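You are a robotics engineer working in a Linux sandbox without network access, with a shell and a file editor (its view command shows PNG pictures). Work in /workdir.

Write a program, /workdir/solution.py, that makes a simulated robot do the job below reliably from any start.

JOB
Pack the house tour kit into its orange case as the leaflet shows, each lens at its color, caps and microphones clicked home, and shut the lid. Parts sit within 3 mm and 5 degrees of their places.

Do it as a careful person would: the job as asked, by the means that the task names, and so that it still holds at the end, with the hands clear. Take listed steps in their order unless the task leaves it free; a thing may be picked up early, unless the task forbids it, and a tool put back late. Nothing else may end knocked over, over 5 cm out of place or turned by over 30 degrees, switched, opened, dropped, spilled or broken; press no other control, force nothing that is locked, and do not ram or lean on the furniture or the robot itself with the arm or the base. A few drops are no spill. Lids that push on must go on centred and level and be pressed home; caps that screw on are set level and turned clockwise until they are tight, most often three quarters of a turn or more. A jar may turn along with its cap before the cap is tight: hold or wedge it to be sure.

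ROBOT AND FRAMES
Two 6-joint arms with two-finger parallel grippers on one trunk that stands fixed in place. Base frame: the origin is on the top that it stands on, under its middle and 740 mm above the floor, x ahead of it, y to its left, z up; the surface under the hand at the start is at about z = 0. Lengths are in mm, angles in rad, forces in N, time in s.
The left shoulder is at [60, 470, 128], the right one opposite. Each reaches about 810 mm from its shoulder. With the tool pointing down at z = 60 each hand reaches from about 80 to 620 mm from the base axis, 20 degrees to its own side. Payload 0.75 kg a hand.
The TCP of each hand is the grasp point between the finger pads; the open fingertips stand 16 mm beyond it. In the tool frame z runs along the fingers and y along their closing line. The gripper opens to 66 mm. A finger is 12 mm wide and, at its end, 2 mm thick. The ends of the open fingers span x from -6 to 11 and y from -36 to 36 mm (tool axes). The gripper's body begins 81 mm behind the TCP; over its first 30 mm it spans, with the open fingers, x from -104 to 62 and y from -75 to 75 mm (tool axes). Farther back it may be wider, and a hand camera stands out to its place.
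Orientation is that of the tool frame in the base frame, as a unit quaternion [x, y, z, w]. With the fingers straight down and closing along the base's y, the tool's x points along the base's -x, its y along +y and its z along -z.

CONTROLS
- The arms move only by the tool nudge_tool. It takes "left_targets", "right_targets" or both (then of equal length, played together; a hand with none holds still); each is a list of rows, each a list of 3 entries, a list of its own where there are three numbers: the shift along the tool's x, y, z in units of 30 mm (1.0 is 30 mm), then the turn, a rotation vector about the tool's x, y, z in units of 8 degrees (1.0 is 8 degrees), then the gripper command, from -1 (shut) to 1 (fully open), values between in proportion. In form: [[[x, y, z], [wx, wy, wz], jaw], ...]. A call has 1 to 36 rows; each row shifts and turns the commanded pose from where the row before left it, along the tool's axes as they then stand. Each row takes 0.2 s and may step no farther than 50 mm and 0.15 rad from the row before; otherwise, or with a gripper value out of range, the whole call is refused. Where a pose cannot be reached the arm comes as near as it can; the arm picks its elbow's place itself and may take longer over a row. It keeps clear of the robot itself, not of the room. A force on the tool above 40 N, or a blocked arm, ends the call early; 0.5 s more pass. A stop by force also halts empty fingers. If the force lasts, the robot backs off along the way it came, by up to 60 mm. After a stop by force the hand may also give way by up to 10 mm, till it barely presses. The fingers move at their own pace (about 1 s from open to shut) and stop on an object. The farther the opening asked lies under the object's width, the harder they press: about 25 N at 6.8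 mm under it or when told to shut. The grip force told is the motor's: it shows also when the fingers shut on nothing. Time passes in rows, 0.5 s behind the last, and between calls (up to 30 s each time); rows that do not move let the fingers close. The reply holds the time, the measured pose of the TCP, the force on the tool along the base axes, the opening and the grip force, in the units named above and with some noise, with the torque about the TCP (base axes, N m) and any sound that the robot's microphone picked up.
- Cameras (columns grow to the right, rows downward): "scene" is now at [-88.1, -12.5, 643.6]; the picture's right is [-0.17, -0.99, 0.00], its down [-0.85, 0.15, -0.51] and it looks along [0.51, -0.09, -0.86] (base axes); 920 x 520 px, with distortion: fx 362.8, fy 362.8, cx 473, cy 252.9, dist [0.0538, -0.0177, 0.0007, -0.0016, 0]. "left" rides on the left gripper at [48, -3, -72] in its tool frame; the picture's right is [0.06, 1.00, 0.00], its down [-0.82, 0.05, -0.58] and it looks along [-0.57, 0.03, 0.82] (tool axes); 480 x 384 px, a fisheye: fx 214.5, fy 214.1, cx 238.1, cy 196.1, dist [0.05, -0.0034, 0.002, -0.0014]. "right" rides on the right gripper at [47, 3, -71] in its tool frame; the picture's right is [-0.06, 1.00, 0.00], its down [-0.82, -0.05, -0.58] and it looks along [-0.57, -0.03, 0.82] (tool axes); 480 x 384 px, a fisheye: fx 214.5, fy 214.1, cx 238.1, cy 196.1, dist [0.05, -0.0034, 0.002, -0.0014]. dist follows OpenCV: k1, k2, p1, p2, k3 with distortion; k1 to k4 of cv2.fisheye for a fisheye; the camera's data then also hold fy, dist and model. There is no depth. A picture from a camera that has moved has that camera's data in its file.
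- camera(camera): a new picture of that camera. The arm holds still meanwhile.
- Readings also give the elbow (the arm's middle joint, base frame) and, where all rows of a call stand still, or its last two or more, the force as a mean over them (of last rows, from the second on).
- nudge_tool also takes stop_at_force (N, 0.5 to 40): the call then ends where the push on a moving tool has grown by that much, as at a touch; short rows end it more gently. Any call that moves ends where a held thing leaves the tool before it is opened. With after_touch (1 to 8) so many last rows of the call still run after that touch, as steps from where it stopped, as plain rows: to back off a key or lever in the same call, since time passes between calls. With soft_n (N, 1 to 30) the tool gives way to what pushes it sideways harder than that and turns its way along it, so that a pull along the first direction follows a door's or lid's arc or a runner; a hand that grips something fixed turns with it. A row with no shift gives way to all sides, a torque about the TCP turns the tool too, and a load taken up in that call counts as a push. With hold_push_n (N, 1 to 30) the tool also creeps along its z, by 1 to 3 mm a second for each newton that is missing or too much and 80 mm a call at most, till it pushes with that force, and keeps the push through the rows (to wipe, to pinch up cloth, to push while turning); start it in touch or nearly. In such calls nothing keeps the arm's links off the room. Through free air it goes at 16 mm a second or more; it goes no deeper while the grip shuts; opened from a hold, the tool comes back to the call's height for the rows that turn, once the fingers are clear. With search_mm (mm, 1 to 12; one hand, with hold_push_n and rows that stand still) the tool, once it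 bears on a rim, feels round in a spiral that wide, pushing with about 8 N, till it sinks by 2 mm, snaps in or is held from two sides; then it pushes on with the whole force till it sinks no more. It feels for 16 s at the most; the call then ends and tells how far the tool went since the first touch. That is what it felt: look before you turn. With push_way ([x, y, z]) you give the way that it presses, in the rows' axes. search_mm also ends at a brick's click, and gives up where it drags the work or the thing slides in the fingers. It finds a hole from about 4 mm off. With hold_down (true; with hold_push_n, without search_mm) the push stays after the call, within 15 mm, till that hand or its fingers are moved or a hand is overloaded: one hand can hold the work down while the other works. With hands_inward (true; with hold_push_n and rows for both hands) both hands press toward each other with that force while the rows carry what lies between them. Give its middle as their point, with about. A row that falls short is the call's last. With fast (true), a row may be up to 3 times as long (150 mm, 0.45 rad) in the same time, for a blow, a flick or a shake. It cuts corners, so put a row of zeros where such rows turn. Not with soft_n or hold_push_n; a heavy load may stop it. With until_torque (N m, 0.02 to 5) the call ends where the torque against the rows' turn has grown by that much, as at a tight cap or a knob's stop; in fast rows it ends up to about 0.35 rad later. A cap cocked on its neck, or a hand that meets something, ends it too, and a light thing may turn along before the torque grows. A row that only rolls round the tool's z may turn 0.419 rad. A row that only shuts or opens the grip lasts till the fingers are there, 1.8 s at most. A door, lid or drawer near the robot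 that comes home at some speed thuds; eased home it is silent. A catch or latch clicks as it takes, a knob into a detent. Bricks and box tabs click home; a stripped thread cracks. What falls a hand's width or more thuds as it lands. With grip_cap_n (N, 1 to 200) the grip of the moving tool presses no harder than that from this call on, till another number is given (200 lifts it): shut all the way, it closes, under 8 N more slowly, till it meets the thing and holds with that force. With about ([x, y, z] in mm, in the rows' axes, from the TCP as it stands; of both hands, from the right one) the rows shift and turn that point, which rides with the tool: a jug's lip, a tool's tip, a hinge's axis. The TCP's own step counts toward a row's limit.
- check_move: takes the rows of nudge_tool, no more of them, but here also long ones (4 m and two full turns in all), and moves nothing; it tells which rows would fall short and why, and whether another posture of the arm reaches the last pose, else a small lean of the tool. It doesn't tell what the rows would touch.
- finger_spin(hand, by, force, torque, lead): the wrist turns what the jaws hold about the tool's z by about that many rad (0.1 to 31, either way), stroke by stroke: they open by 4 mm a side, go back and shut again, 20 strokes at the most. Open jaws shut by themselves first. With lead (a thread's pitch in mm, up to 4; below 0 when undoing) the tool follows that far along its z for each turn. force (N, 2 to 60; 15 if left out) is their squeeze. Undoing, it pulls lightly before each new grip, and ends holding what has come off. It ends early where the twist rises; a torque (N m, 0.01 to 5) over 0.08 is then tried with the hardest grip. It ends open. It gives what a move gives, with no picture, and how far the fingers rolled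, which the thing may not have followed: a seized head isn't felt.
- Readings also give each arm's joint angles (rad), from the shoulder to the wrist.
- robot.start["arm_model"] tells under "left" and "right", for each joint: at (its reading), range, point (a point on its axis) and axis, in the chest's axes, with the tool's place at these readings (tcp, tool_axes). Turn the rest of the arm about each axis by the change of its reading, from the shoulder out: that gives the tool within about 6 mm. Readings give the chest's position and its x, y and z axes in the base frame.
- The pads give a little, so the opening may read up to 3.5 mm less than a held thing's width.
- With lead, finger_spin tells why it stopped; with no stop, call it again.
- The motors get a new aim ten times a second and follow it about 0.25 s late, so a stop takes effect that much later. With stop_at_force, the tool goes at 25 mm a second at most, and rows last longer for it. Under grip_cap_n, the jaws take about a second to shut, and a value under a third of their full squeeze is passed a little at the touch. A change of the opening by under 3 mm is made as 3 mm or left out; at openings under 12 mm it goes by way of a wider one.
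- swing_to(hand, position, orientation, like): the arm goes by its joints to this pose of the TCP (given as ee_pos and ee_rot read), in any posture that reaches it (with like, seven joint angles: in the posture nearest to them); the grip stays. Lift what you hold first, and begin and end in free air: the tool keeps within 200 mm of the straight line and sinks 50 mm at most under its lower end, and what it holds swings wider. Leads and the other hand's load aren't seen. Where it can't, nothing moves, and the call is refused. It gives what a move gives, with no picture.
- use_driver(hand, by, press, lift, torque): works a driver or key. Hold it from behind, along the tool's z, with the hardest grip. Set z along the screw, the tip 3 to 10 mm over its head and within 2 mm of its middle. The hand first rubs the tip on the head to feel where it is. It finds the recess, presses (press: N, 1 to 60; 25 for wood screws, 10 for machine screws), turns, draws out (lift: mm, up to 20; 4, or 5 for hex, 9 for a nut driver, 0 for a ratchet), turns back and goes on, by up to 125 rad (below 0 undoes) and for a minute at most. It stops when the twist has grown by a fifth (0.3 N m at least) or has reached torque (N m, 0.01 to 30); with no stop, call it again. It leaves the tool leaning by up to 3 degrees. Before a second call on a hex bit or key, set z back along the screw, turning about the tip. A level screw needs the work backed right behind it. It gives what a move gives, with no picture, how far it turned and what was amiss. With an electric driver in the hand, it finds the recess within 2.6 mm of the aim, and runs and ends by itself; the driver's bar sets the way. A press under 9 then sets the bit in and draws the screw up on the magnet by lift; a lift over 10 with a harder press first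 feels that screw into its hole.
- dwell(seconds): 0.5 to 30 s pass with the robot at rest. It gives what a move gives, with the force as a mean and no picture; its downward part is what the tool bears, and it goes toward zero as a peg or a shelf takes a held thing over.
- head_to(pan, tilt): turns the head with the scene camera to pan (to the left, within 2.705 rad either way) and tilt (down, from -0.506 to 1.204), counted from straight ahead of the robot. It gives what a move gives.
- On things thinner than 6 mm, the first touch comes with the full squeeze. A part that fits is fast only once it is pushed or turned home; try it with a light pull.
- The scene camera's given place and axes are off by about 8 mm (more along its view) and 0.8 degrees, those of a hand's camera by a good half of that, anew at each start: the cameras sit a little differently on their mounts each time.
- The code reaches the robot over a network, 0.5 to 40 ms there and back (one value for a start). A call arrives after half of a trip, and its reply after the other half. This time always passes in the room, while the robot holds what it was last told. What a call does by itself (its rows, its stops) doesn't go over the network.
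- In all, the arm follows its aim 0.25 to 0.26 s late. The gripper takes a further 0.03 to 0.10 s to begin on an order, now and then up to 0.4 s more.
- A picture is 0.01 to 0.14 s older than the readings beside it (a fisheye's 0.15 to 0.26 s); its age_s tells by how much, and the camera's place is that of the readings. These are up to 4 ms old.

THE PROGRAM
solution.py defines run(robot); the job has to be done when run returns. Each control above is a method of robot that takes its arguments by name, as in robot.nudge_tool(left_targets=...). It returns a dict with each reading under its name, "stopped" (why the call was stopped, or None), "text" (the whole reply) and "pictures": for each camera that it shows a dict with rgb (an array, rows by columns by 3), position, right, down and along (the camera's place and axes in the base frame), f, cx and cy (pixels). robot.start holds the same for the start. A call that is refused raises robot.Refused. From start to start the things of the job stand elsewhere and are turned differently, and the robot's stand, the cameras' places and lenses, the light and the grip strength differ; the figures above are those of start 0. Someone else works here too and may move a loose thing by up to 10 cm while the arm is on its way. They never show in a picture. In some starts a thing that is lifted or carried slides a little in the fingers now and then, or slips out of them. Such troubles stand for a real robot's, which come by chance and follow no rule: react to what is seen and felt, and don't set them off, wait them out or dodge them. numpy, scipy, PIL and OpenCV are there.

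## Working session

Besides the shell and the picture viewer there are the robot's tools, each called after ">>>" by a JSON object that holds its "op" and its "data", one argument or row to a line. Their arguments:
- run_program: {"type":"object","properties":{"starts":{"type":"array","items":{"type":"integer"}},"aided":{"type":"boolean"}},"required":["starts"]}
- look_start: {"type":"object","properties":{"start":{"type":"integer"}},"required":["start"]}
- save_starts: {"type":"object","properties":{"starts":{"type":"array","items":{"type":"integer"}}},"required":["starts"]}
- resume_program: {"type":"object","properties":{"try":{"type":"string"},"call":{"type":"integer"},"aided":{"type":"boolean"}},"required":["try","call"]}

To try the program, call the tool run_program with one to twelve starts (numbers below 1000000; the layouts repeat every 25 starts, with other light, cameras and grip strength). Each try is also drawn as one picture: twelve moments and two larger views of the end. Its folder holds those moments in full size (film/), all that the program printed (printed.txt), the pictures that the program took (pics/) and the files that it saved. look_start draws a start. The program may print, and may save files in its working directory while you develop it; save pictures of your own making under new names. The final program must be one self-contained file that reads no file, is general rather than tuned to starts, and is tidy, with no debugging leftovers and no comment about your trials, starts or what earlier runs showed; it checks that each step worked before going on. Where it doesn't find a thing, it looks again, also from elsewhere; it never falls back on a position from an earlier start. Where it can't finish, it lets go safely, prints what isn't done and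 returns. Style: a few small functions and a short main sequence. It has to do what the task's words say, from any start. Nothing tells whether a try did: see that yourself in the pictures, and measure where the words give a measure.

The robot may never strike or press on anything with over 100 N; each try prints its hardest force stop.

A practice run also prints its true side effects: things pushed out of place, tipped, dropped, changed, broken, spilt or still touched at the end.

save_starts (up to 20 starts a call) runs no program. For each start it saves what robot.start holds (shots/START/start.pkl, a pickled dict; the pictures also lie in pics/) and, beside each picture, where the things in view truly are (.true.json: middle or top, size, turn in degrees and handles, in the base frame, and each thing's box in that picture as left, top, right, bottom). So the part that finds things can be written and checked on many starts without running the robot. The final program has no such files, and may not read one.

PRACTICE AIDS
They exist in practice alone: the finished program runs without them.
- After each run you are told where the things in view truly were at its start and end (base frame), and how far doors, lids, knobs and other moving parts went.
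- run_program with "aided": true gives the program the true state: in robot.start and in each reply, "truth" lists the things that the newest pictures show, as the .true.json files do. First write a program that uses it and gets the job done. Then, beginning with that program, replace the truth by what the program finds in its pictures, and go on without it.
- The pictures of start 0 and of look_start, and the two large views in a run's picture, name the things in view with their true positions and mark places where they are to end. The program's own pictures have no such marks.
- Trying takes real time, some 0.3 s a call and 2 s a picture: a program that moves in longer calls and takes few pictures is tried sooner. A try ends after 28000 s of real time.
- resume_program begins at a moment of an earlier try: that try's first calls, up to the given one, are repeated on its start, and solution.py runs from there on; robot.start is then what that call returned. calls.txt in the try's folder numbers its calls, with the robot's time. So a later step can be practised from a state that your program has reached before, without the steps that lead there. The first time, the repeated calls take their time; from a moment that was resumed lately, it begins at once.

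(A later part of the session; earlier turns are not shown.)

```bash
cd /workdir && cat src/70_bench* src/75_planning*
```

```text
# ---------------------------------------------------------------- the bench: what is where

TABLE = grid(np.arange(-60, 631, 30), np.arange(-540, 541, 30), [12])
WALL_BEHIND_LEAFLET = 200.0


class Bench:
    """The robot, and all that is known of the things round it."""

    def __init__(self, robot):
        self.robot = robot
        self.arms = [Arm(robot, "left"), Arm(robot, "right")]
        self.case, self.leaflet, self.wall = Body("case", CASE), Body("leaflet", LEAFLET), Body("wall", WALL)
        self.lid_angle = LID_OPEN
        self.loose, self.filled = [], []        # the parts on the table, and the places that hold theirs
        self.fallen = {}                        # for each kind of which a part has fallen: where that was
        self.scene_camera = None                # its pose, once that is corrected
        self.doubt = np.ones(len(TABLE))        # how likely a part was overlooked at each spot
        self.letdowns, self.eyes = [], []       # since the last grip: sightings that led nowhere, and viewpoints

    @property
    def lid(self):
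        return Body("lid", LID, lid_pose(self.case.pose, self.lid_angle))

    @property
    def clicks(self):
        return sum(arm.clicks for arm in self.arms)

    @property
    def empty(self):
        return [place for place in PLACES if place not in self.filled]

    @property
    def packed(self):
        return [Body(place.kind.name, place.kind.shape, self.case.pose @ seat_of(place)) for place in self.filled]

    @property
    def filled_foam(self):
        """The shape of the foam with the parts in it; their edges count for less than the foam's."""
        parts = [prism.placed(seat_of(place)) for place in self.filled for prism in place.kind.shape.prisms]
        for prism in parts:
            prism.edges[:, 3:6] *= 0.5
        return Shape(*FOAM_TOP.prisms, FOAM_BLOCK, *parts)

    def imagined(self, case_pose, lid_angle):
        """The bench as it would be with the case, or its lid, elsewhere."""
        other = copy.copy(self)
        other.case, other.lid_angle = Body("case", CASE, case_pose), lid_angle
        return other

    def bodies(self, without=()):
        stand = Body("stand", LEAFLET_STAND, self.leaflet.pose)
        things = [*FIXED, self.case, self.lid, self.leaflet, stand, self.wall, *self.packed, *self.loose]
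        return [thing for thing in things if thing not in without]

    def obstacles(self, arm, without=()):
        other = Body("other arm", PARKED_ARM, shift(60, 470 * arm.sign))
        return Obstacles([*self.bodies(without), other])

    def park(self, arm):
        if effort(arm.joints, PARKED) > 90:
            arm.follow(find_way(arm, PARKED, self.obstacles(arm), 35))

    def travel(self, arm, goal, margin=25):
        """Take a hand to a posture, with the other arm out of the way."""
        if np.isnan(goal).any():
            raise Setback(f"the {arm.side} arm cannot reach")
        self.park(self.arms[arm is self.arms[0]])
        arm.follow(find_way(arm, goal, self.obstacles(arm), margin))

    def overview(self):
        """A picture of the whole table, with both arms out of the way."""
        for arm in self.arms:
            self.park(arm)
        return Picture(self.robot.camera(camera="scene")["pictures"]["scene"], self.scene_camera)

    def viewpoints(self, arm, point, distances, leans, margin, cost):
        """Costs and postures, cheapest first, in which the hand's camera has a free view of a point."""
        tools = shift(*point) @ leaning_hands(leans)[:, None] @ shift(-25, 0, -np.array(distances, float))
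        tools = tools.reshape(-1, 4, 4)
        joints = arm.joints_for(tools)
        costs = cost(tools, joints)
        obstacles = self.obstacles(arm)
        screens = [*FIXED, self.lid, self.leaflet] + [self.case] * int(point[Z] < FOAM - 5)
        for i in np.argsort(costs)[:np.isfinite(costs).sum()]:
            eye = origin(tools[i] @ arm.mount)
            if (not any(body.hides(np.array([point]), eye, 9)[0] for body in screens)
                    and obstacles.arm_gaps(arm, joints[[i]], OPEN).min() >= margin):
                yield costs[i], joints[i]

    def merit(self, part):
        """The quality of a sighting, less something for each time that one like it led nowhere."""
        return part.quality - 0.15 * sum(other.kind is part.kind and length(other.centre - part.centre) < 25
                                         for other in self.letdowns)

    def note_fall(self, kind, spot):
        self.fallen[kind] = spot
        self.doubt = np.maximum(self.doubt, np.exp(-(length((TABLE - spot)[:, :2]) / 170) ** 2))

    def take_stock(self, picture, sought=None, doubted=None):
        """Bring the loose parts up to date with a picture; gives which spots of the table it shows.

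        Vague sightings, and the doubted one, yield to what matches better.
        """
        fixtures = self.bodies(self.loose)
        colours, around = Colours(picture, fixtures), grid((-3, 0, 3), (-3, 0, 3), [0])[None]
        self.loose = [part for part in self.loose if colours.bare(part.centre + around)[0].mean() < 0.7]
        for part in self.loose:
            if not part.checked and part is not doubted and length(part.centre - picture.eye) < 320:
                quality, pose = colours.refine(part.shape, part.pose, 20, 1.5, 0)
                part.pose = pose if quality > 0.8 else part.pose
        rivals = [part for part in self.loose if part.vague or part is doubted]
        self.loose = [part for part in self.loose if part not in rivals]
        missing, solid = collections.Counter(place.kind for place in self.empty), Obstacles(fixtures)
        rivals += [part for part in find_parts(picture, self.bodies(), list(missing), [sought, *self.fallen])
                   if solid.distances(part.centre[None]).min() > part.kind.size.min() / 2 - 4]
        missing.subtract(part.kind for part in self.loose)
        known = len(self.loose)  #DBG
        for part in sorted(rivals, key=lambda part: -self.merit(part) - 0.002 * part.kind.size.max()):
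            if (missing[part.kind] > 0 or not part.vague) and not any(map(part.overlaps, self.loose)):
                self.loose.append(part)
                missing[part.kind] -= 1
        say('stock', known, [(p.name, round(float(p.quality), 2), true_err(p)) for p in self.loose[known:]])  #DBG
        return colours.sample(TABLE[None])[1][0] > 0.5


# ---------------------------------------------------------------- getting to know the bench

def see_leaflet(bench, picture):
    bench.leaflet.pose = find_leaflet(picture, [*FIXED, bench.case, bench.lid])
    bench.wall.pose = shift(bench.leaflet.pose[X, 3] + WALL_BEHIND_LEAFLET) @ turn(Z, -90 * DEG)
    say('leaflet', origin(bench.leaflet.pose))  #DBG


def see_fixtures(bench):
    """Park the arms, and find the case, the leaflet and the wall; gives the picture that shows them."""
    for arm in bench.arms:
        arm.follow([arm.joints - (0, 0.35, 0, 0, 0, 0), PARKED], rest=0)
        arm.reset_aim()
    for pan, tilt in ((0.0, 1.05), (0.15, 0.95), (-0.15, 0.95)):
        bench.robot.head_to(pan=pan, tilt=tilt)
        picture = bench.overview()
        quality, bench.case.pose = find_case(picture)
        say('case', quality, origin(bench.case.pose))  #DBG
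        if quality > 0.5:
            see_leaflet(bench, picture)
            return picture
    raise Setback("the open case is nowhere to be seen")


def foam_view(bench, arm, visited, sure):
    """A posture with a view of the foam, unlike those visited; a cautious one unless the arm is sure."""
    def cost(tools, joints):
        if not visited:
            return lean_of(tools) * 300 + effort(arm.joints, joints) / 5
        novelty = np.min([length((joints - old) * (6, 4, 4, 2, 2, 1)) for old in visited], 0)
        return effort(arm.joints, joints) / 400 - novelty

    for x in np.roll((0, -50, 50), -len(visited)):
        spot = origin(bench.case.pose @ shift(x, -10, FOAM))
        for _, joints in bench.viewpoints(arm, spot, (90, 140, 190) if sure else (170, 210), (0, 15, 30, 45),
                                          30 if sure else 45, cost):
            return joints
    raise Setback(f"the {arm.side} hand has no view of the case")


def calibrate(bench):
    """Look at the foam from several sides with each hand, and calibrate the arms by it."""
    sightings = []
    for arm in bench.arms:
        visited, good = [], 0
        while good < 6 and len(visited) < 10:
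            visited.append(foam_view(bench, arm, visited, good > 1))
            bench.travel(arm, visited[-1], 30 if good > 1 else 45)
            picture = arm.look()
            if not good:
                arm.mount = fit_mount([FingerView(picture, arm.opening)], arm.mount)
                picture = arm.look()
            pose, share = see_foam(picture, bench.case.pose, [bench.lid])
            if share > 0.7:
                good += 1
                sightings.append((arm, arm.readings, inverse(picture.pose) @ pose,
                                  FingerView(picture, arm.opening).match(arm.mount, 3)))
                worst = adjust(bench.arms, bench.case, sightings)
                say(arm.side, round(share, 2), round(worst, 1), np.round(arm.offsets / DEG, 2))  #DBG
                if worst > 15:
                    raise Setback("the views of the case disagree")
        if good < 4:
            raise Setback(f"the {arm.side} hand's camera does not show the case")


def get_ready(bench):
    """Find everything on the table, and calibrate the arms and the scene camera."""
    picture = see_fixtures(bench)
    seen = bench.case.pose
    calibrate(bench)
    seen, _ = fit_edges(picture, FOAM_TOP, bench.case.pose, picture.pose, (8, 8, 10, 0.014, 0.014, 0.014),
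                        [bench.lid], seen, (3, 2, 2))
    bench.scene_camera = picture.pose = bench.case.pose @ inverse(seen) @ picture.pose
    see_leaflet(bench, picture)
    bench.doubt = 1 - 0.9 * bench.take_stock(picture)


def survey(bench, sought=None):
    """Look over the whole table again, for things that have moved."""
    picture = bench.overview()
    quality, pose = find_case(picture)
    say('survey', quality, untwist(inverse(bench.case.pose) @ pose) * (1, 1, 1, 57, 57, 57))  #DBG
    if bench.lid_angle and quality > 0.5 and corner_shift(CASE, pose, bench.case.pose) > 12:
        bench.case.pose = pose
    bench.doubt = np.maximum(bench.doubt, 0.3) * (1 - 0.67 * bench.take_stock(picture, sought))


def go_to_view(bench, spot, normals=((0, 0, 1),)):
    """Take a hand to a close view of a spot, from a fresh side and onto a face with one of these normals.

    Gives its arm; None if there is no view.
    """
    choices = []
    for arm in bench.arms:
        def cost(tools, joints):
            eyes = origin(tools @ arm.mount)
            aslant = np.maximum(0.45 - (unit(eyes - spot) @ np.transpose(normals)).max(1), 0)
            return (effort(arm.joints, joints) / 4 + 150 * lean_of(tools) + 2 * length(origin(tools) - spot)
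                    + 1500 * aslant + 20 * np.maximum(85 - tools[:, Z, 3], 0)
                    + sum(300 * (length(eyes - eye) < 80) for eye in bench.eyes))

        views = bench.viewpoints(arm, spot, (85, 125, 180, 250), (0, 20, 40, 60), 22, cost)
        choices += [(*view, arm) for view in itertools.islice(views, 1)]
    if choices:
        _, joints, arm = min(choices, key=lambda choice: choice[0])
        bench.eyes.append(origin(arm_frames(arm.sign, joints)[2] @ arm.mount))
        arm.grip(OPEN)
        bench.travel(arm, joints)
        return arm


def inspect(bench, sighting, sought):
    """Look at a part that was sighted: at what it really is, where it lies and which way it faces."""
    spot, facing = sighting.centre, np.eye(3)[Z] if sighting.kind.round else sighting.pose[:3, Y]
    before, arm = copy.copy(sighting), go_to_view(bench, spot, (facing, -facing))
    if arm:
        picture = arm.look()
        sighting.quality, sighting.pose = locate(picture, sighting, bench.bodies([sighting]))
        bench.take_stock(picture, sought, sighting)
        for part in [part for part in bench.loose if not part.checked and length(part.centre - spot) < 35]:
            if part is not sighting:
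                part.quality, part.pose = locate(picture, part, bench.bodies([part]))
            part.checked = part.kind.round or abs(part.pose[:3, Y] @ facing) > 0.7
            say('inspected', part.name, round(part.quality, 2), true_err(part))  #DBG
            if part.quality < 0.55:
                bench.loose.remove(part)
            elif not part.kind.lies_as_usual(part.pose):
                bench.fallen.setdefault(part.kind, part.centre)
    else:
        say('no view of', sighting.name, spot)  #DBG
        sighting.checked = True
    if not arm or not any(part.kind is before.kind and length(part.centre - spot) < 35 for part in bench.loose):
        bench.letdowns.append(before)


def see_which_way_up(bench, part):
    """Tell a part's top from its foot by its stripe, if that can be seen as the part lies."""
    kind, bench.eyes = part.kind, []
    flips = shift(*kind.middle) @ turn(Y, np.array([0, 180]) * DEG) @ shift(*-kind.middle)
    normals = rotate(part.pose @ flips[:, None] @ kind.spins[:2], kind.stripe.normal).reshape(-1, 3)
    if normals[:, Z].max() > -0.5 and (arm := go_to_view(bench, part.centre, normals)):
        picture = arm.look()
        quality, pose = locate(picture, part, bench.bodies([part]))
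        say('way up', quality, [round(float(stripe_evidence(picture, kind, p)), 2) for p in pose @ flips], pose[:3, Z], true_err(part))  #DBG
        if quality > 0.55:
            part.pose = max(pose @ flips, key=lambda pose: stripe_evidence(picture, kind, pose))


def least_known(bench):
    """The spot of the table where a part is most likely to have been overlooked, and whether that is likely."""
    doubt = bench.doubt * (Obstacles(bench.bodies()).distances(TABLE).min(0) > 10)
    doubt = (length(TABLE[:, None] - TABLE) < 70) @ doubt * (doubt > 0)
    return TABLE[doubt.argmax()], doubt.max() > 2.5


def search(bench, spot, sought):
    bench.doubt[length(TABLE - spot) < 35] = 0
    say('search', spot)  #DBG
    if arm := go_to_view(bench, spot):
        bench.doubt[bench.take_stock(arm.look(), sought) & (length(TABLE - spot) < 150)] = 0


def find(bench, kind):
    """A loose part of a kind, seen from close by; looks again, and from elsewhere, until one is found."""
    surveyed = False
    for _ in range(14):
        part = max((part for part in bench.loose if part.kind is kind), default=None,
                   key=lambda part: bench.merit(part) + 0.2 * part.checked)
        spot, likely = least_known(bench)
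        unchecked = [part for part in bench.loose if not part.checked]
        if part and (bench.merit(part) > 0.55 or (surveyed and not likely)):
            if part.checked:
                return part
            inspect(bench, part, kind)
        elif not surveyed:
            survey(bench, kind)
            surveyed = True
        elif unchecked and not likely:
            inspect(bench, min(unchecked, key=lambda part: part.quality), kind)
        else:
            search(bench, spot, kind)
    raise Setback(f"no {kind.name} is to be found")
# ---------------------------------------------------------------- choosing grips

HOVER = 40.0                            # height above a grip from which the hand looks and comes down
SPREAD = 12.0                           # how much wider than a part the fingers open
# The grip is the tool's pose in the part's frame. The target is the part's pose on the table or,
# if the move packs it, in its seat.
Move = collections.namedtuple("Move", "arm part width opening grip hover target packs")


def tool_costs(bench, arm, tools, openings, heights, without=()):
    """What it costs to have the tool at these heights above each pose; inf where it cannot be."""
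    obstacles, openings = bench.obstacles(arm, without), np.broadcast_to(openings, len(tools))
    joints, room = arm.joints_for(tools), np.full(len(tools), 3.0)
    slack = arm.slack(joints).clip(None, 0.2)
    for height in heights:
        free = room > 0.25
        raised = arm.joints_for(shift(z=height) @ tools[free])
        room[free] = np.minimum(room[free], obstacles.room(arm, raised, openings[free]))
        slack[free] = np.minimum(slack[free], arm.slack(raised))
    costs = lean_of(tools) ** 2 * 3 + 3 / room.clip(0.25) + 8 * (1 - room).clip(0) + abs(joints[:, 5]) / 10
    costs += (10 * (0.2 - slack) + 200 * (0.05 - slack).clip(0)).sum(1)
    costs += sum(3 * (effort(joints, posture) < 90) for posture in arm.shunned)
    return np.where((room > 0.25) & ~np.isnan(costs), costs, np.inf)


def grip_costs(bench, part, poses, heights):
    """For the part at each pose: what each arm's each grip costs, and with which spin.

    Both results are arrays of poses by arms by grips.
    """
    kind = part.kind
    tools = poses[:, None, None] @ kind.spins[:, None] @ kind.grips
    fitting = (abs(tools[..., Z, Y]) < 0.2) & (lean_of(tools) < 62 * DEG) & (kind.awkwardness < 5)
    openings = np.broadcast_to(np.minimum(kind.widths + SPREAD, OPEN), fitting.shape)
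    itself = Obstacles([Body(kind.name, kind.shape, np.eye(4))], -np.inf)
    for height in (0, 9, 18):
        hand = hand_balls(((inverse(poses) @ shift(z=height))[:, None, None] @ tools)[fitting], openings[fitting])
        fitting[fitting] = np.min([itself.gaps(*group).min(1) for group in hand], 0) > 2
    costs = np.full((2,) + fitting.shape, np.inf)
    for arm, cost in zip(bench.arms, costs):
        cost[fitting] = tool_costs(bench, arm, tools[fitting], openings[fitting], heights, [part])
    return costs.min(2).swapaxes(0, 1), costs.argmin(2).swapaxes(0, 1)


def free_spots(bench, part, count):
    """Free spots on the table where a part can be put down: so many for each arm, and for both."""
    spots = grid(np.arange(50, 560, 20), np.arange(-460, 461, 20), [10])
    obstacles, radius = Obstacles(bench.bodies([part])), part.kind.size.max() / 2
    gaps = np.minimum(obstacles.distances(spots).min(0), obstacles.distances(spots + (0, 0, 130)).min(0) - 50)
    unseen = (length(spots[:, None] - TABLE[bench.doubt > 0.5]) < 50).any(1)
    askew = np.maximum(0.45 * (470 - abs(spots[:, Y])) + 60 - spots[:, X], 0)
    drawbacks = 6 * np.maximum(radius + 60 - gaps, 0) + 1000 * (gaps < radius + 15) + 300 * unseen + 3 * askew
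    left, right = (length(spots - (60, y, 10)) + 200 * bench.lid.hides(spots + (0, 0, 70), np.array([60, y, 250]), 35)
                   for y in (470, -470))
    chosen = []
    for wish in (abs(left - 340) + abs(spots[:, Y] - 300), abs(right - 340) + abs(spots[:, Y] + 300),
                 3 * np.maximum(left, right)):
        costs = drawbacks + wish
        for _ in range(count):
            chosen.append(spots[costs.argmin()])
            costs[length(spots - chosen[-1]) < 70] = np.inf
    return np.array(chosen)[:, :2]


def table_stops(bench, part, count):
    """Poses in which a part can be put down, and how unsteady it would be in each."""
    kind = part.kind
    rests = np.vstack([turn(Z, np.arange(0, 1 if kind.stands_round(rest) else 360, 45) * DEG) @ rest
                       for rest in kind.rests])
    stops = (shift(*free_spots(bench, part, count).T)[:, None] @ rests).reshape(-1, 4, 4)
    rolls = kind.round & (abs(stops[:, Z, Z]) < 0.9)
    return stops, (apply(stops, kind.middle[None])[:, 0, Z] / kind.size.min()) ** 2 / 2 + 6 * rolls


def picking_costs(bench, part):
    return grip_costs(bench, part, part.pose[None], (0, HOVER))


def placing_costs(bench, part, place):
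    seat = bench.case.pose @ seat_of(place, 4)
    return grip_costs(bench, part, seat[None], (0, place.depth, place.depth + 26))


def fetching_move(bench, part, floor=0.0):
    """A move that only gets a part from a tight spot to the table; the fingers meet it askew and turn it."""
    kind = part.kind
    inside = apply(part.pose, kind.middle + grid(*[np.linspace(-0.5, 0.5, 13)] * 3) * kind.size)
    top = inside[:, Z].max()
    pinch = shift(*inside[inside[:, Z] > np.clip(floor - 1, top - 24, top - 4)].mean(0))
    tools = pinch @ leaning_hands((0, 10, 20, 30, 40, 45, 50, 55, 60), 15) @ inverse(AT_PINCH)
    across = abs(rotate(inverse(part.pose), tools[:, :3, Y])) * (kind.size < 60)
    if kind.round:
        across[:, X] = length(across[:, :2])
    skews, widths = np.arccos(across.max(1).clip(0.6, 1)), kind.size[across.argmax(1)]
    openings = np.minimum(widths / np.cos(skews) + 16 * np.tan(skews) + SPREAD, OPEN)
    upright = np.flatnonzero((skews < 46 * DEG) & (abs(tools[:, Z, Y]) < 0.5))
    costs = np.array([tool_costs(bench, arm, tools[upright], openings[upright], (0, 13, 26)) for arm in bench.arms])
    costs += (8 * skews + 12 * abs(tools[:, Z, Y]) + widths / 20)[upright]
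    which, best = np.unravel_index(costs.argmin(), costs.shape)
    arm, best = bench.arms[which], upright[best]
    grip = inverse(part.pose) @ tools[best]
    stops = shift(*free_spots(bench, part, 2).T)[:, None] @ turn(Z, np.arange(0, 360, 30) * DEG)
    stops = stops.reshape(-1, 4, 4) @ shift(*-part.centre[:2], -apply(part.pose, part.shape.corners)[:, Z].min()) @ part.pose
    onward = tool_costs(bench, arm, stops @ grip, openings[best], (0, HOVER), [part])
    if np.isinf(costs.min() + onward.min()):
        raise Setback(f"no hand can get at the {part.name}")
    return Move(arm, part, kind.size.min(), openings[best], grip, 26.0, stops[onward.argmin()], False)


def next_move(bench, part, place):
    """The first move of the cheapest way to pack a part, by way of the table where that is needed."""
    kind = part.kind
    (here, here_spins), (onward, spins) = picking_costs(bench, part), placing_costs(bench, part, place)
    if np.isinf(onward.min()):
        raise Setback(f"no hand can reach the place of the {part.name}")
    if np.isinf(here.min()):
        return fetching_move(bench, part)
    poses, total = seat_of(place)[None], here + 2 * onward + kind.awkwardness
    for count, bearable in ((1, 14), (3, 24), (8, 45)):
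        if total.min() < bearable:
            break
        stops, unsteadiness = table_stops(bench, part, count)
        at_stops, stop_spins = grip_costs(bench, part, stops, (0, HOVER))
        at_stops += 2 + unsteadiness[:, None, None]
        cheapest = 2 * onward[0]
        for _ in range(3):
            from_stops = at_stops + (at_stops + cheapest + kind.awkwardness).min((1, 2), keepdims=True)
            cheapest = np.minimum(cheapest, from_stops.min(0))
        total = np.vstack([total, here + from_stops + kind.awkwardness])
        poses, spins = np.vstack([poses, stops]), np.vstack([spins, stop_spins])
    if np.isinf(total.min()):
        return fetching_move(bench, part)
    target, arm, grip = np.unravel_index(total.argmin(), total.shape)
    spin, width = kind.spins[here_spins[0, arm, grip]], kind.widths[grip]
    pose = poses[target] @ kind.spins[spins[target, arm, grip]] @ inverse(spin)
    return Move(bench.arms[arm], part, width, width + SPREAD, spin @ kind.grips[grip], HOVER, pose, target == 0)
```

```bash
cd /workdir && cat src/80_handling* src/82_strays*
```

```text
# ---------------------------------------------------------------- handling the parts

# Where a part is offered to its place, try by try: in mm along the pads and across them.
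OFFERS = [(0, 0), (0, 0), (1.2, 0), (-1.2, 0), (0, 1.2), (0, -1.2), (2.4, 0), (-2.4, 0)]


def examine(bench, arm, part):
    """Fix the pose of a loose part by a picture from just above it."""
    quality, pose = locate(arm.look(), part, bench.bodies([part]))
    moved, part.checked = corner_shift(part.shape, pose, part.pose), False
    if quality > 0.52:
        part.pose = pose
    say('examine', round(quality, 2), round(moved, 1), true_err(part))  #DBG
    if part.pose is not pose or moved > 12:
        raise Setback(f"the {part.name} is not where it was seen")


def check_hold(arm):
    if arm.opening < arm.held_width - 4:
        raise Setback(f"the {arm.held.name} has slipped out")


def see_case(bench, arm):
    """Correct the case's pose by a picture of a hand's camera; gives the picture."""
    picture, known, foam = arm.look(), bench.case.pose, bench.filled_foam
    blockers = [bench.lid] + ([Body("held", arm.held.shape, arm.tool @ arm.hold)] if arm.held else [])
    pivot, best = shift(*origin(arm.tool)[:2], FOAM), Match(0, known)
    for reach, step, turning, enough in ((0, 1, 0, 1), (9, 1.5, 2, 0.8), (36, 2.5, 12, 0.65), (36, 3, 32, 0)):
        steps = np.arange(-reach, reach + 0.1, step)
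        twists = grid(steps, steps, [0], [0], [0], np.arange(-turning, turning + 1, 2) * DEG)
        guess = search_edges(picture, foam, known, pivot, twists, blockers)
        pose, share = fit_edges(picture, foam, level(known), pivot, (30, 30, 3, 0.005, 0.005, 0.2), blockers, guess,
                                (4, 3, 2, 2))
        say('  case', reach, round(share, 2), origin(pose) - origin(known))  #DBG
        best = best_of([best, Match(share, pose)])
        if best.quality > enough:
            break
    if best.quality < 0.5:
        raise Setback("the case is not where it was seen")
    bench.case.pose = best.pose
    return picture


def take(bench, move, fix_pose=examine):
    """Pick a part up with the planned grip."""
    arm, part = move.arm, move.part
    arm.grip(move.opening)
    bench.travel(arm, arm.joints_for(shift(z=move.hover) @ part.pose @ move.grip))
    fix_pose(bench, arm, part)
    goal = part.pose @ move.grip
    above = min(apply(part.pose, part.shape.corners)[:, Z].max() + 7 - (goal @ AT_PINCH)[Z, 3], move.hover - 15)
    arm.home_in(shift(z=above) @ goal, PINCH, 1.2)
    arm.sink(goal[Z, 3], 7, 4.5)
    off = untwist(inverse(arm.tool @ AT_PINCH) @ goal @ AT_PINCH)
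    width = arm.grip(0) if length(off[:3]) < 5 else 0
    say('grip', move.width, width, off * (1, 1, 1, 57, 57, 57))  #DBG
    if not move.width - 5 < width < max(move.width + 2, move.opening - SPREAD):
        let_go(arm, move.opening, move.hover)
        raise Setback(f"the grip missed the {part.name}")
    bench.loose.remove(part)
    arm.held, arm.held_width = part, min(width, move.width)
    arm.hold = AT_PINCH @ twist(off * (1, 0, 1, 0, 1, 0)) @ inverse(move.grip @ AT_PINCH)
    arm.rise(move.hover)
    check_hold(arm)


def let_go(arm, opening, height=HOVER):
    """Open the fingers and lift the hand."""
    arm.held = None
    arm.grip(opening)
    arm.rise(height)


def put_down(bench, arm, target):
    """Set the part in the hand on the table."""
    part, goal = arm.held, target @ inverse(arm.hold)
    bench.travel(arm, arm.joints_for(shift(z=HOVER) @ goal))
    arm.home_in(shift(z=9) @ goal, origin(arm.hold), 3.0)
    arm.sink(goal[Z, 3] - 8, 4, 2.0)
    check_hold(arm)
    say('put down', (arm.tool @ arm.hold)[:3, 3] - origin(target))  #DBG
    part.pose = target
    bench.loose.append(part)
    let_go(arm, arm.opening + SPREAD + 3)


def set_aside(bench, arm):
    """Put the part in the hand down wherever the hand can."""
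    part = arm.held
    stops, unsteadiness = table_stops(bench, part, 2)
    if part.kind.round:
        stops, unsteadiness = (stops[:, None] @ part.kind.spins).reshape(-1, 4, 4), np.repeat(unsteadiness, 24)
    costs = unsteadiness + tool_costs(bench, arm, stops @ inverse(arm.hold), arm.opening + SPREAD, (4, HOVER))
    if np.isinf(costs.min()):
        raise Setback(f"there is nowhere to put the {part.name}")
    put_down(bench, arm, stops[costs.argmin()])


def insert(bench, arm, place, seat):
    """Put the part in the hand into its place, feeling for the rim; tells whether it went all the way home."""
    def over_rim(height, along=0.0, across=0.0):
        tool = bench.case.pose @ shift(z=place.depth + height) @ seat @ inverse(arm.hold)
        return shift(*along * np.cross(tool[:3, Y], (0, 0, 1)) + across * tool[:3, Y]) @ tool

    bench.travel(arm, arm.joints_for(over_rim(30)), 20)
    see_case(bench, arm)
    for offer in OFFERS:
        if tool_costs(bench, arm, over_rim(0)[None], arm.opening, (0, 18))[0] == np.inf:
            break
        arm.slide(over_rim(17, *offer))
        check_hold(arm)
        see_case(bench, arm)
        arm.home_in(over_rim(5, *offer), origin(arm.hold), 0.5)
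        say('OFFER', offer, rel(bench.case.pose, arm.tool @ arm.hold, seat) - (0, 0, place.depth, 0, 0, 0), true_rel(arm, seat))  #DBG
        clicks, bottom = arm.clicks, over_rim(-place.depth)[Z, 3]
        arm.sink(bottom - 4, 6)
        if arm.clicks > clicks or arm.tool[Z, 3] - bottom < place.depth / 2 - 0.5:
            say('IN', rel(bench.case.pose, arm.tool @ arm.hold, seat) - (0, 0, place.depth, 0, 0, 0), true_rel(arm, seat))  #DBG
            if arm.clicks == clicks and (place.clicks or arm.tool[Z, 3] - bottom > 1.5):
                arm.sink(bottom - 8, 18 if place.clicks else 9)
            left, snapped = arm.tool[Z, 3] - bottom, arm.clicks > clicks
            say('BOTTOM', round(left, 1), snapped, true_rel(arm, seat))  #DBG
            check_hold(arm)
            let_go(arm, arm.held_width + SPREAD)
            return snapped if place.clicks else left < 3
        say('MISSED', rel(bench.case.pose, arm.tool @ arm.hold, seat) - (0, 0, place.depth, 0, 0, 0), true_rel(arm, seat))  #DBG
        arm.rise(over_rim(17)[Z, 3] - arm.tool[Z, 3])
    raise Setback(f"the {place.kind.name} does not go in")


def press(bench, spot, force, start):
    """Press on a spot of the case's frame with the shut fingertips, from so high above it.

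    Tells whether they came down to it, or something clicked.
    """
    tools = shift(*origin(bench.case.pose @ spot)) @ leaning_hands((0, 10, 20, 30, 40)) @ inverse(AT_PINCH)
    costs = np.array([tool_costs(bench, arm, tools, 0, (8, HOVER)) for arm in bench.arms])
    if np.isinf(costs.min()):
        raise Setback("no hand can get at the spot to be pressed")
    which, best = np.unravel_index(costs.argmin(), costs.shape)
    arm, goal = bench.arms[which], inverse(bench.case.pose) @ tools[best]
    bench.travel(arm, arm.joints_for(shift(z=HOVER) @ bench.case.pose @ goal), 20)
    if bench.lid_angle:
        see_case(bench, arm)
    arm.grip(0)
    goal, clicks = bench.case.pose @ goal, arm.clicks
    arm.home_in(shift(z=start) @ goal, PINCH, 1.2)
    arm.sink(goal[Z, 3] - 10, force, 3.5)
    down = arm.clicks > clicks or arm.tool[Z, 3] < goal[Z, 3] + 4.5
    say('PRESSED', arm.tool[Z, 3] - goal[Z, 3], arm.clicks > clicks)  #DBG
    arm.rise(HOVER)
    return down


def press_home(bench, place):
    if not press(bench, seat_of(place, place.kind.size[Z]), 30 if place.clicks else 8, place.depth / 2 + 7):
        raise Setback(f"the {place.kind.name} does not go home")


def sits_in(bench, arm, place):
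    """Whether a picture of a hand's camera shows a part in a place."""
    picture, seat = arm.look(), bench.case.pose @ seat_of(place)
    pose, share = fit_edges(picture, place.kind.shape, seat, seat, (1, 1, 2, 0.01, 0.01, 0.01),
                            [bench.case, bench.lid, *bench.packed], reaches=(4, 3, 2))
    say('SITS', round(share, 2), origin(inverse(seat) @ pose), true_rel(arm, seat_of(place), Part(place.kind, 1, seat)))  #DBG
    return share > 0.4
# ---------------------------------------------------------------- parts that have fallen onto the case

# The search narrows in stages: edge points used, poses kept, and how far they may shift, rise and turn.
STAGES = ((40, 200, (30, 14, 0)), (80, 100, (4, 12, 0.15)), (80, 40, (3, 4, 0.2)), (80, 20, (2, 3, 0.1)),
          (80, 10, (1, 2, 0.05)), (80, 1, (1, 1, 0.03)))
SCATTER = np.vstack([np.zeros(6), np.random.default_rng(0).uniform(-1, 1, (600, 6))])
TILTS = twist(np.c_[np.zeros((100, 3)), Rotation.from_quat(np.random.default_rng(0).normal(size=(100, 4))).as_rotvec()])


def directions(normals):
    """The directions of edges in a picture, in steps of 15 degrees."""
    return np.rint(np.arctan2(normals[:, Y], normals[:, X]) / (15 * DEG)).astype(int) % 12


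class NewEdges:
    """The edges in a picture that the known bodies do not account for, for each of the directions."""

    def __init__(self, picture, known):
        self.picture = picture
        soft = cv2.GaussianBlur(np.log(picture.rgb + 20), (0, 0), 1.0)
        soft_x, soft_y = cv2.Sobel(soft, -1, 1, 0), cv2.Sobel(soft, -1, 0, 1)
        across = np.array([np.sqrt(length(soft_x * np.cos(angle) + soft_y * np.sin(angle)).clip(0, 1))
                           for angle in np.arange(12, dtype=np.float32) * 15 * DEG])
        expected = np.zeros_like(across)
        for body in known:
            others = [other for other in known if other is not body]
            pixels, normals = picture.across(*visible_outline(picture, body.shape, body.pose, others))
            for pixel, normal, direction in zip(pixels, normals, directions(normals)):
                ends = np.int32(np.rint(pixel + np.outer((-2, 2), (normal[Y], -normal[X]))))
                for near in (-1, 0, 1):
                    cv2.line(expected[(direction + near) % 12], *ends.tolist(), 1, 4)
        evidence = (across - np.roll(across, 6, 0) - 0.1) * (1 - expected) * (1 - picture.blind)
        self.evidence = np.array([cv2.GaussianBlur(each, (0, 0), 0.8) for each in evidence])

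    def outline(self, shape, pose):
        return shape.outline(origin(inverse(pose) @ self.picture.pose))

    def support(self, shape, pose, moves, count):
        """How well the edges bear out a shape at a pose after each of some small moves, by about count points."""
        points, along = self.outline(shape, pose)
        every = 1 + len(points) // count
        points, along = apply(pose, points[::every]), rotate(pose, along[::every])
        column, row = np.moveaxis(np.rint(self.picture.project(apply(moves, points))).astype(int), -1, 0)
        height, width = self.picture.blind.shape
        layer = directions(self.picture.across(points, along)[1])
        return self.evidence[layer, row.clip(0, height - 1), column.clip(0, width - 1)].sum(-1) * every


def narrow_down(views, kind, poses, freedom):
    """The pose of a part that the views' new edges bear out best, starting from many and twisting them."""
    for count, kept, spread in STAGES:
        twists, matches = twist(SCATTER * freedom * np.repeat(spread, (2, 1, 3))), []
        for pose in poses:
            pivot = shift(*apply(pose, kind.centre[None])[0])
            moves = pivot @ twists @ inverse(pivot)
            support = sum(view.support(kind.shape, pose, moves, count) for view in views)
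            matches.append(Match(support.max(), moves[support.argmax()] @ pose))
        poses = [match.pose for match in sorted(matches, key=lambda match: -match.quality)[:kept]]
    return best_of(matches)


def match_stray(views, place):
    """The best match, in the case's frame, of a place's part that lies flat on the foam or else anyhow."""
    kind, spots = place.kind, shift(*grid(np.arange(-110, 111, 55), (-55, 0, 55), [FOAM]).T)[:, None]
    flat = (spots @ np.vstack([poses_at(kind, rest, (0, 0)) for rest in kind.rests])).reshape(-1, 4, 4)
    tilted = (spots @ shift(z=kind.size.min() / 2) @ TILTS @ shift(*-kind.middle)).reshape(-1, 4, 4)
    support, pose = narrow_down(views, kind, [*flat, *tilted, seat_of(place)], 1)
    support, pose = best_of([Match(0.78 * support, pose), narrow_down(views, kind, flat, (1, 1, 0, 0, 0, 1))])
    return Match(4 * support / sum(len(view.outline(kind.shape, pose)[0]) for view in views), pose)


def case_view(bench, spot):
    """The new edges in a close view of a spot; both in the case's frame."""
    arm = go_to_view(bench, origin(bench.case.pose @ shift(*spot)))
    if not arm:
        raise Setback("no hand has a view of the case")
    view = NewEdges(see_case(bench, arm), [Body("foam", bench.filled_foam, bench.case.pose), bench.lid, *bench.loose])
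    view.picture.pose = inverse(bench.case.pose) @ view.picture.pose
    return view


def find_on_case(bench, place):
    """What looks most like a place's part on the case, once a view aimed at it agrees."""
    views, spot = [case_view(bench, (-70, 0, FOAM + 20))], (70, 0, FOAM + 20)
    for _ in range(3):
        views.append(case_view(bench, spot))
        quality, pose = match_stray(views, place)
        aimed_at, spot = spot, apply(pose, place.kind.centre[None])[0]
        say('stray', quality, spot, pose[Z, :3], true_err(Part(place.kind, 0, bench.case.pose @ pose)))  #DBG
        if len(views) > 2 and length(spot - aimed_at) < 12:
            break
    return Part(place.kind, min(quality, 0.9), bench.case.pose @ pose, origin(bench.case.pose @ views[-1].picture.pose))


def may_lie_on_case(bench, kind):
    """Whether a part of this kind has fallen near the case and is missing from the table."""
    seen = sum(part.kind is kind and not part.vague for part in bench.loose)
    return (kind in bench.fallen and seen < sum(place.kind is kind for place in bench.empty)
            and length((bench.fallen[kind] - origin(bench.case.pose))[:2]) < 260)


def go_by_case(bench, arm, part):
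    """Fix the pose of a part that lies on the case by a picture of the case."""
    on_case = inverse(bench.case.pose) @ part.pose
    see_case(bench, arm)
    part.pose = bench.case.pose @ on_case


def clear_case(bench, place):
    """Look for a place's part on the case; if it is there, take it back to the table."""
    part = find_on_case(bench, place)
    if bench.merit(part) > 0.4:
        bench.letdowns.append(copy.copy(part))
        move = fetching_move(bench, part, FOAM)
        say('CLEAR', part.name, move.arm.side, move.opening, round(lean_of(part.pose @ move.grip) / DEG), true_err(part))  #DBG
        bench.loose.append(part)
        try:
            take(bench, move, go_by_case)
        finally:
            bench.loose = [other for other in bench.loose if other is not part]
        move.arm.rise(25)
        put_down(bench, move.arm, move.target)
```

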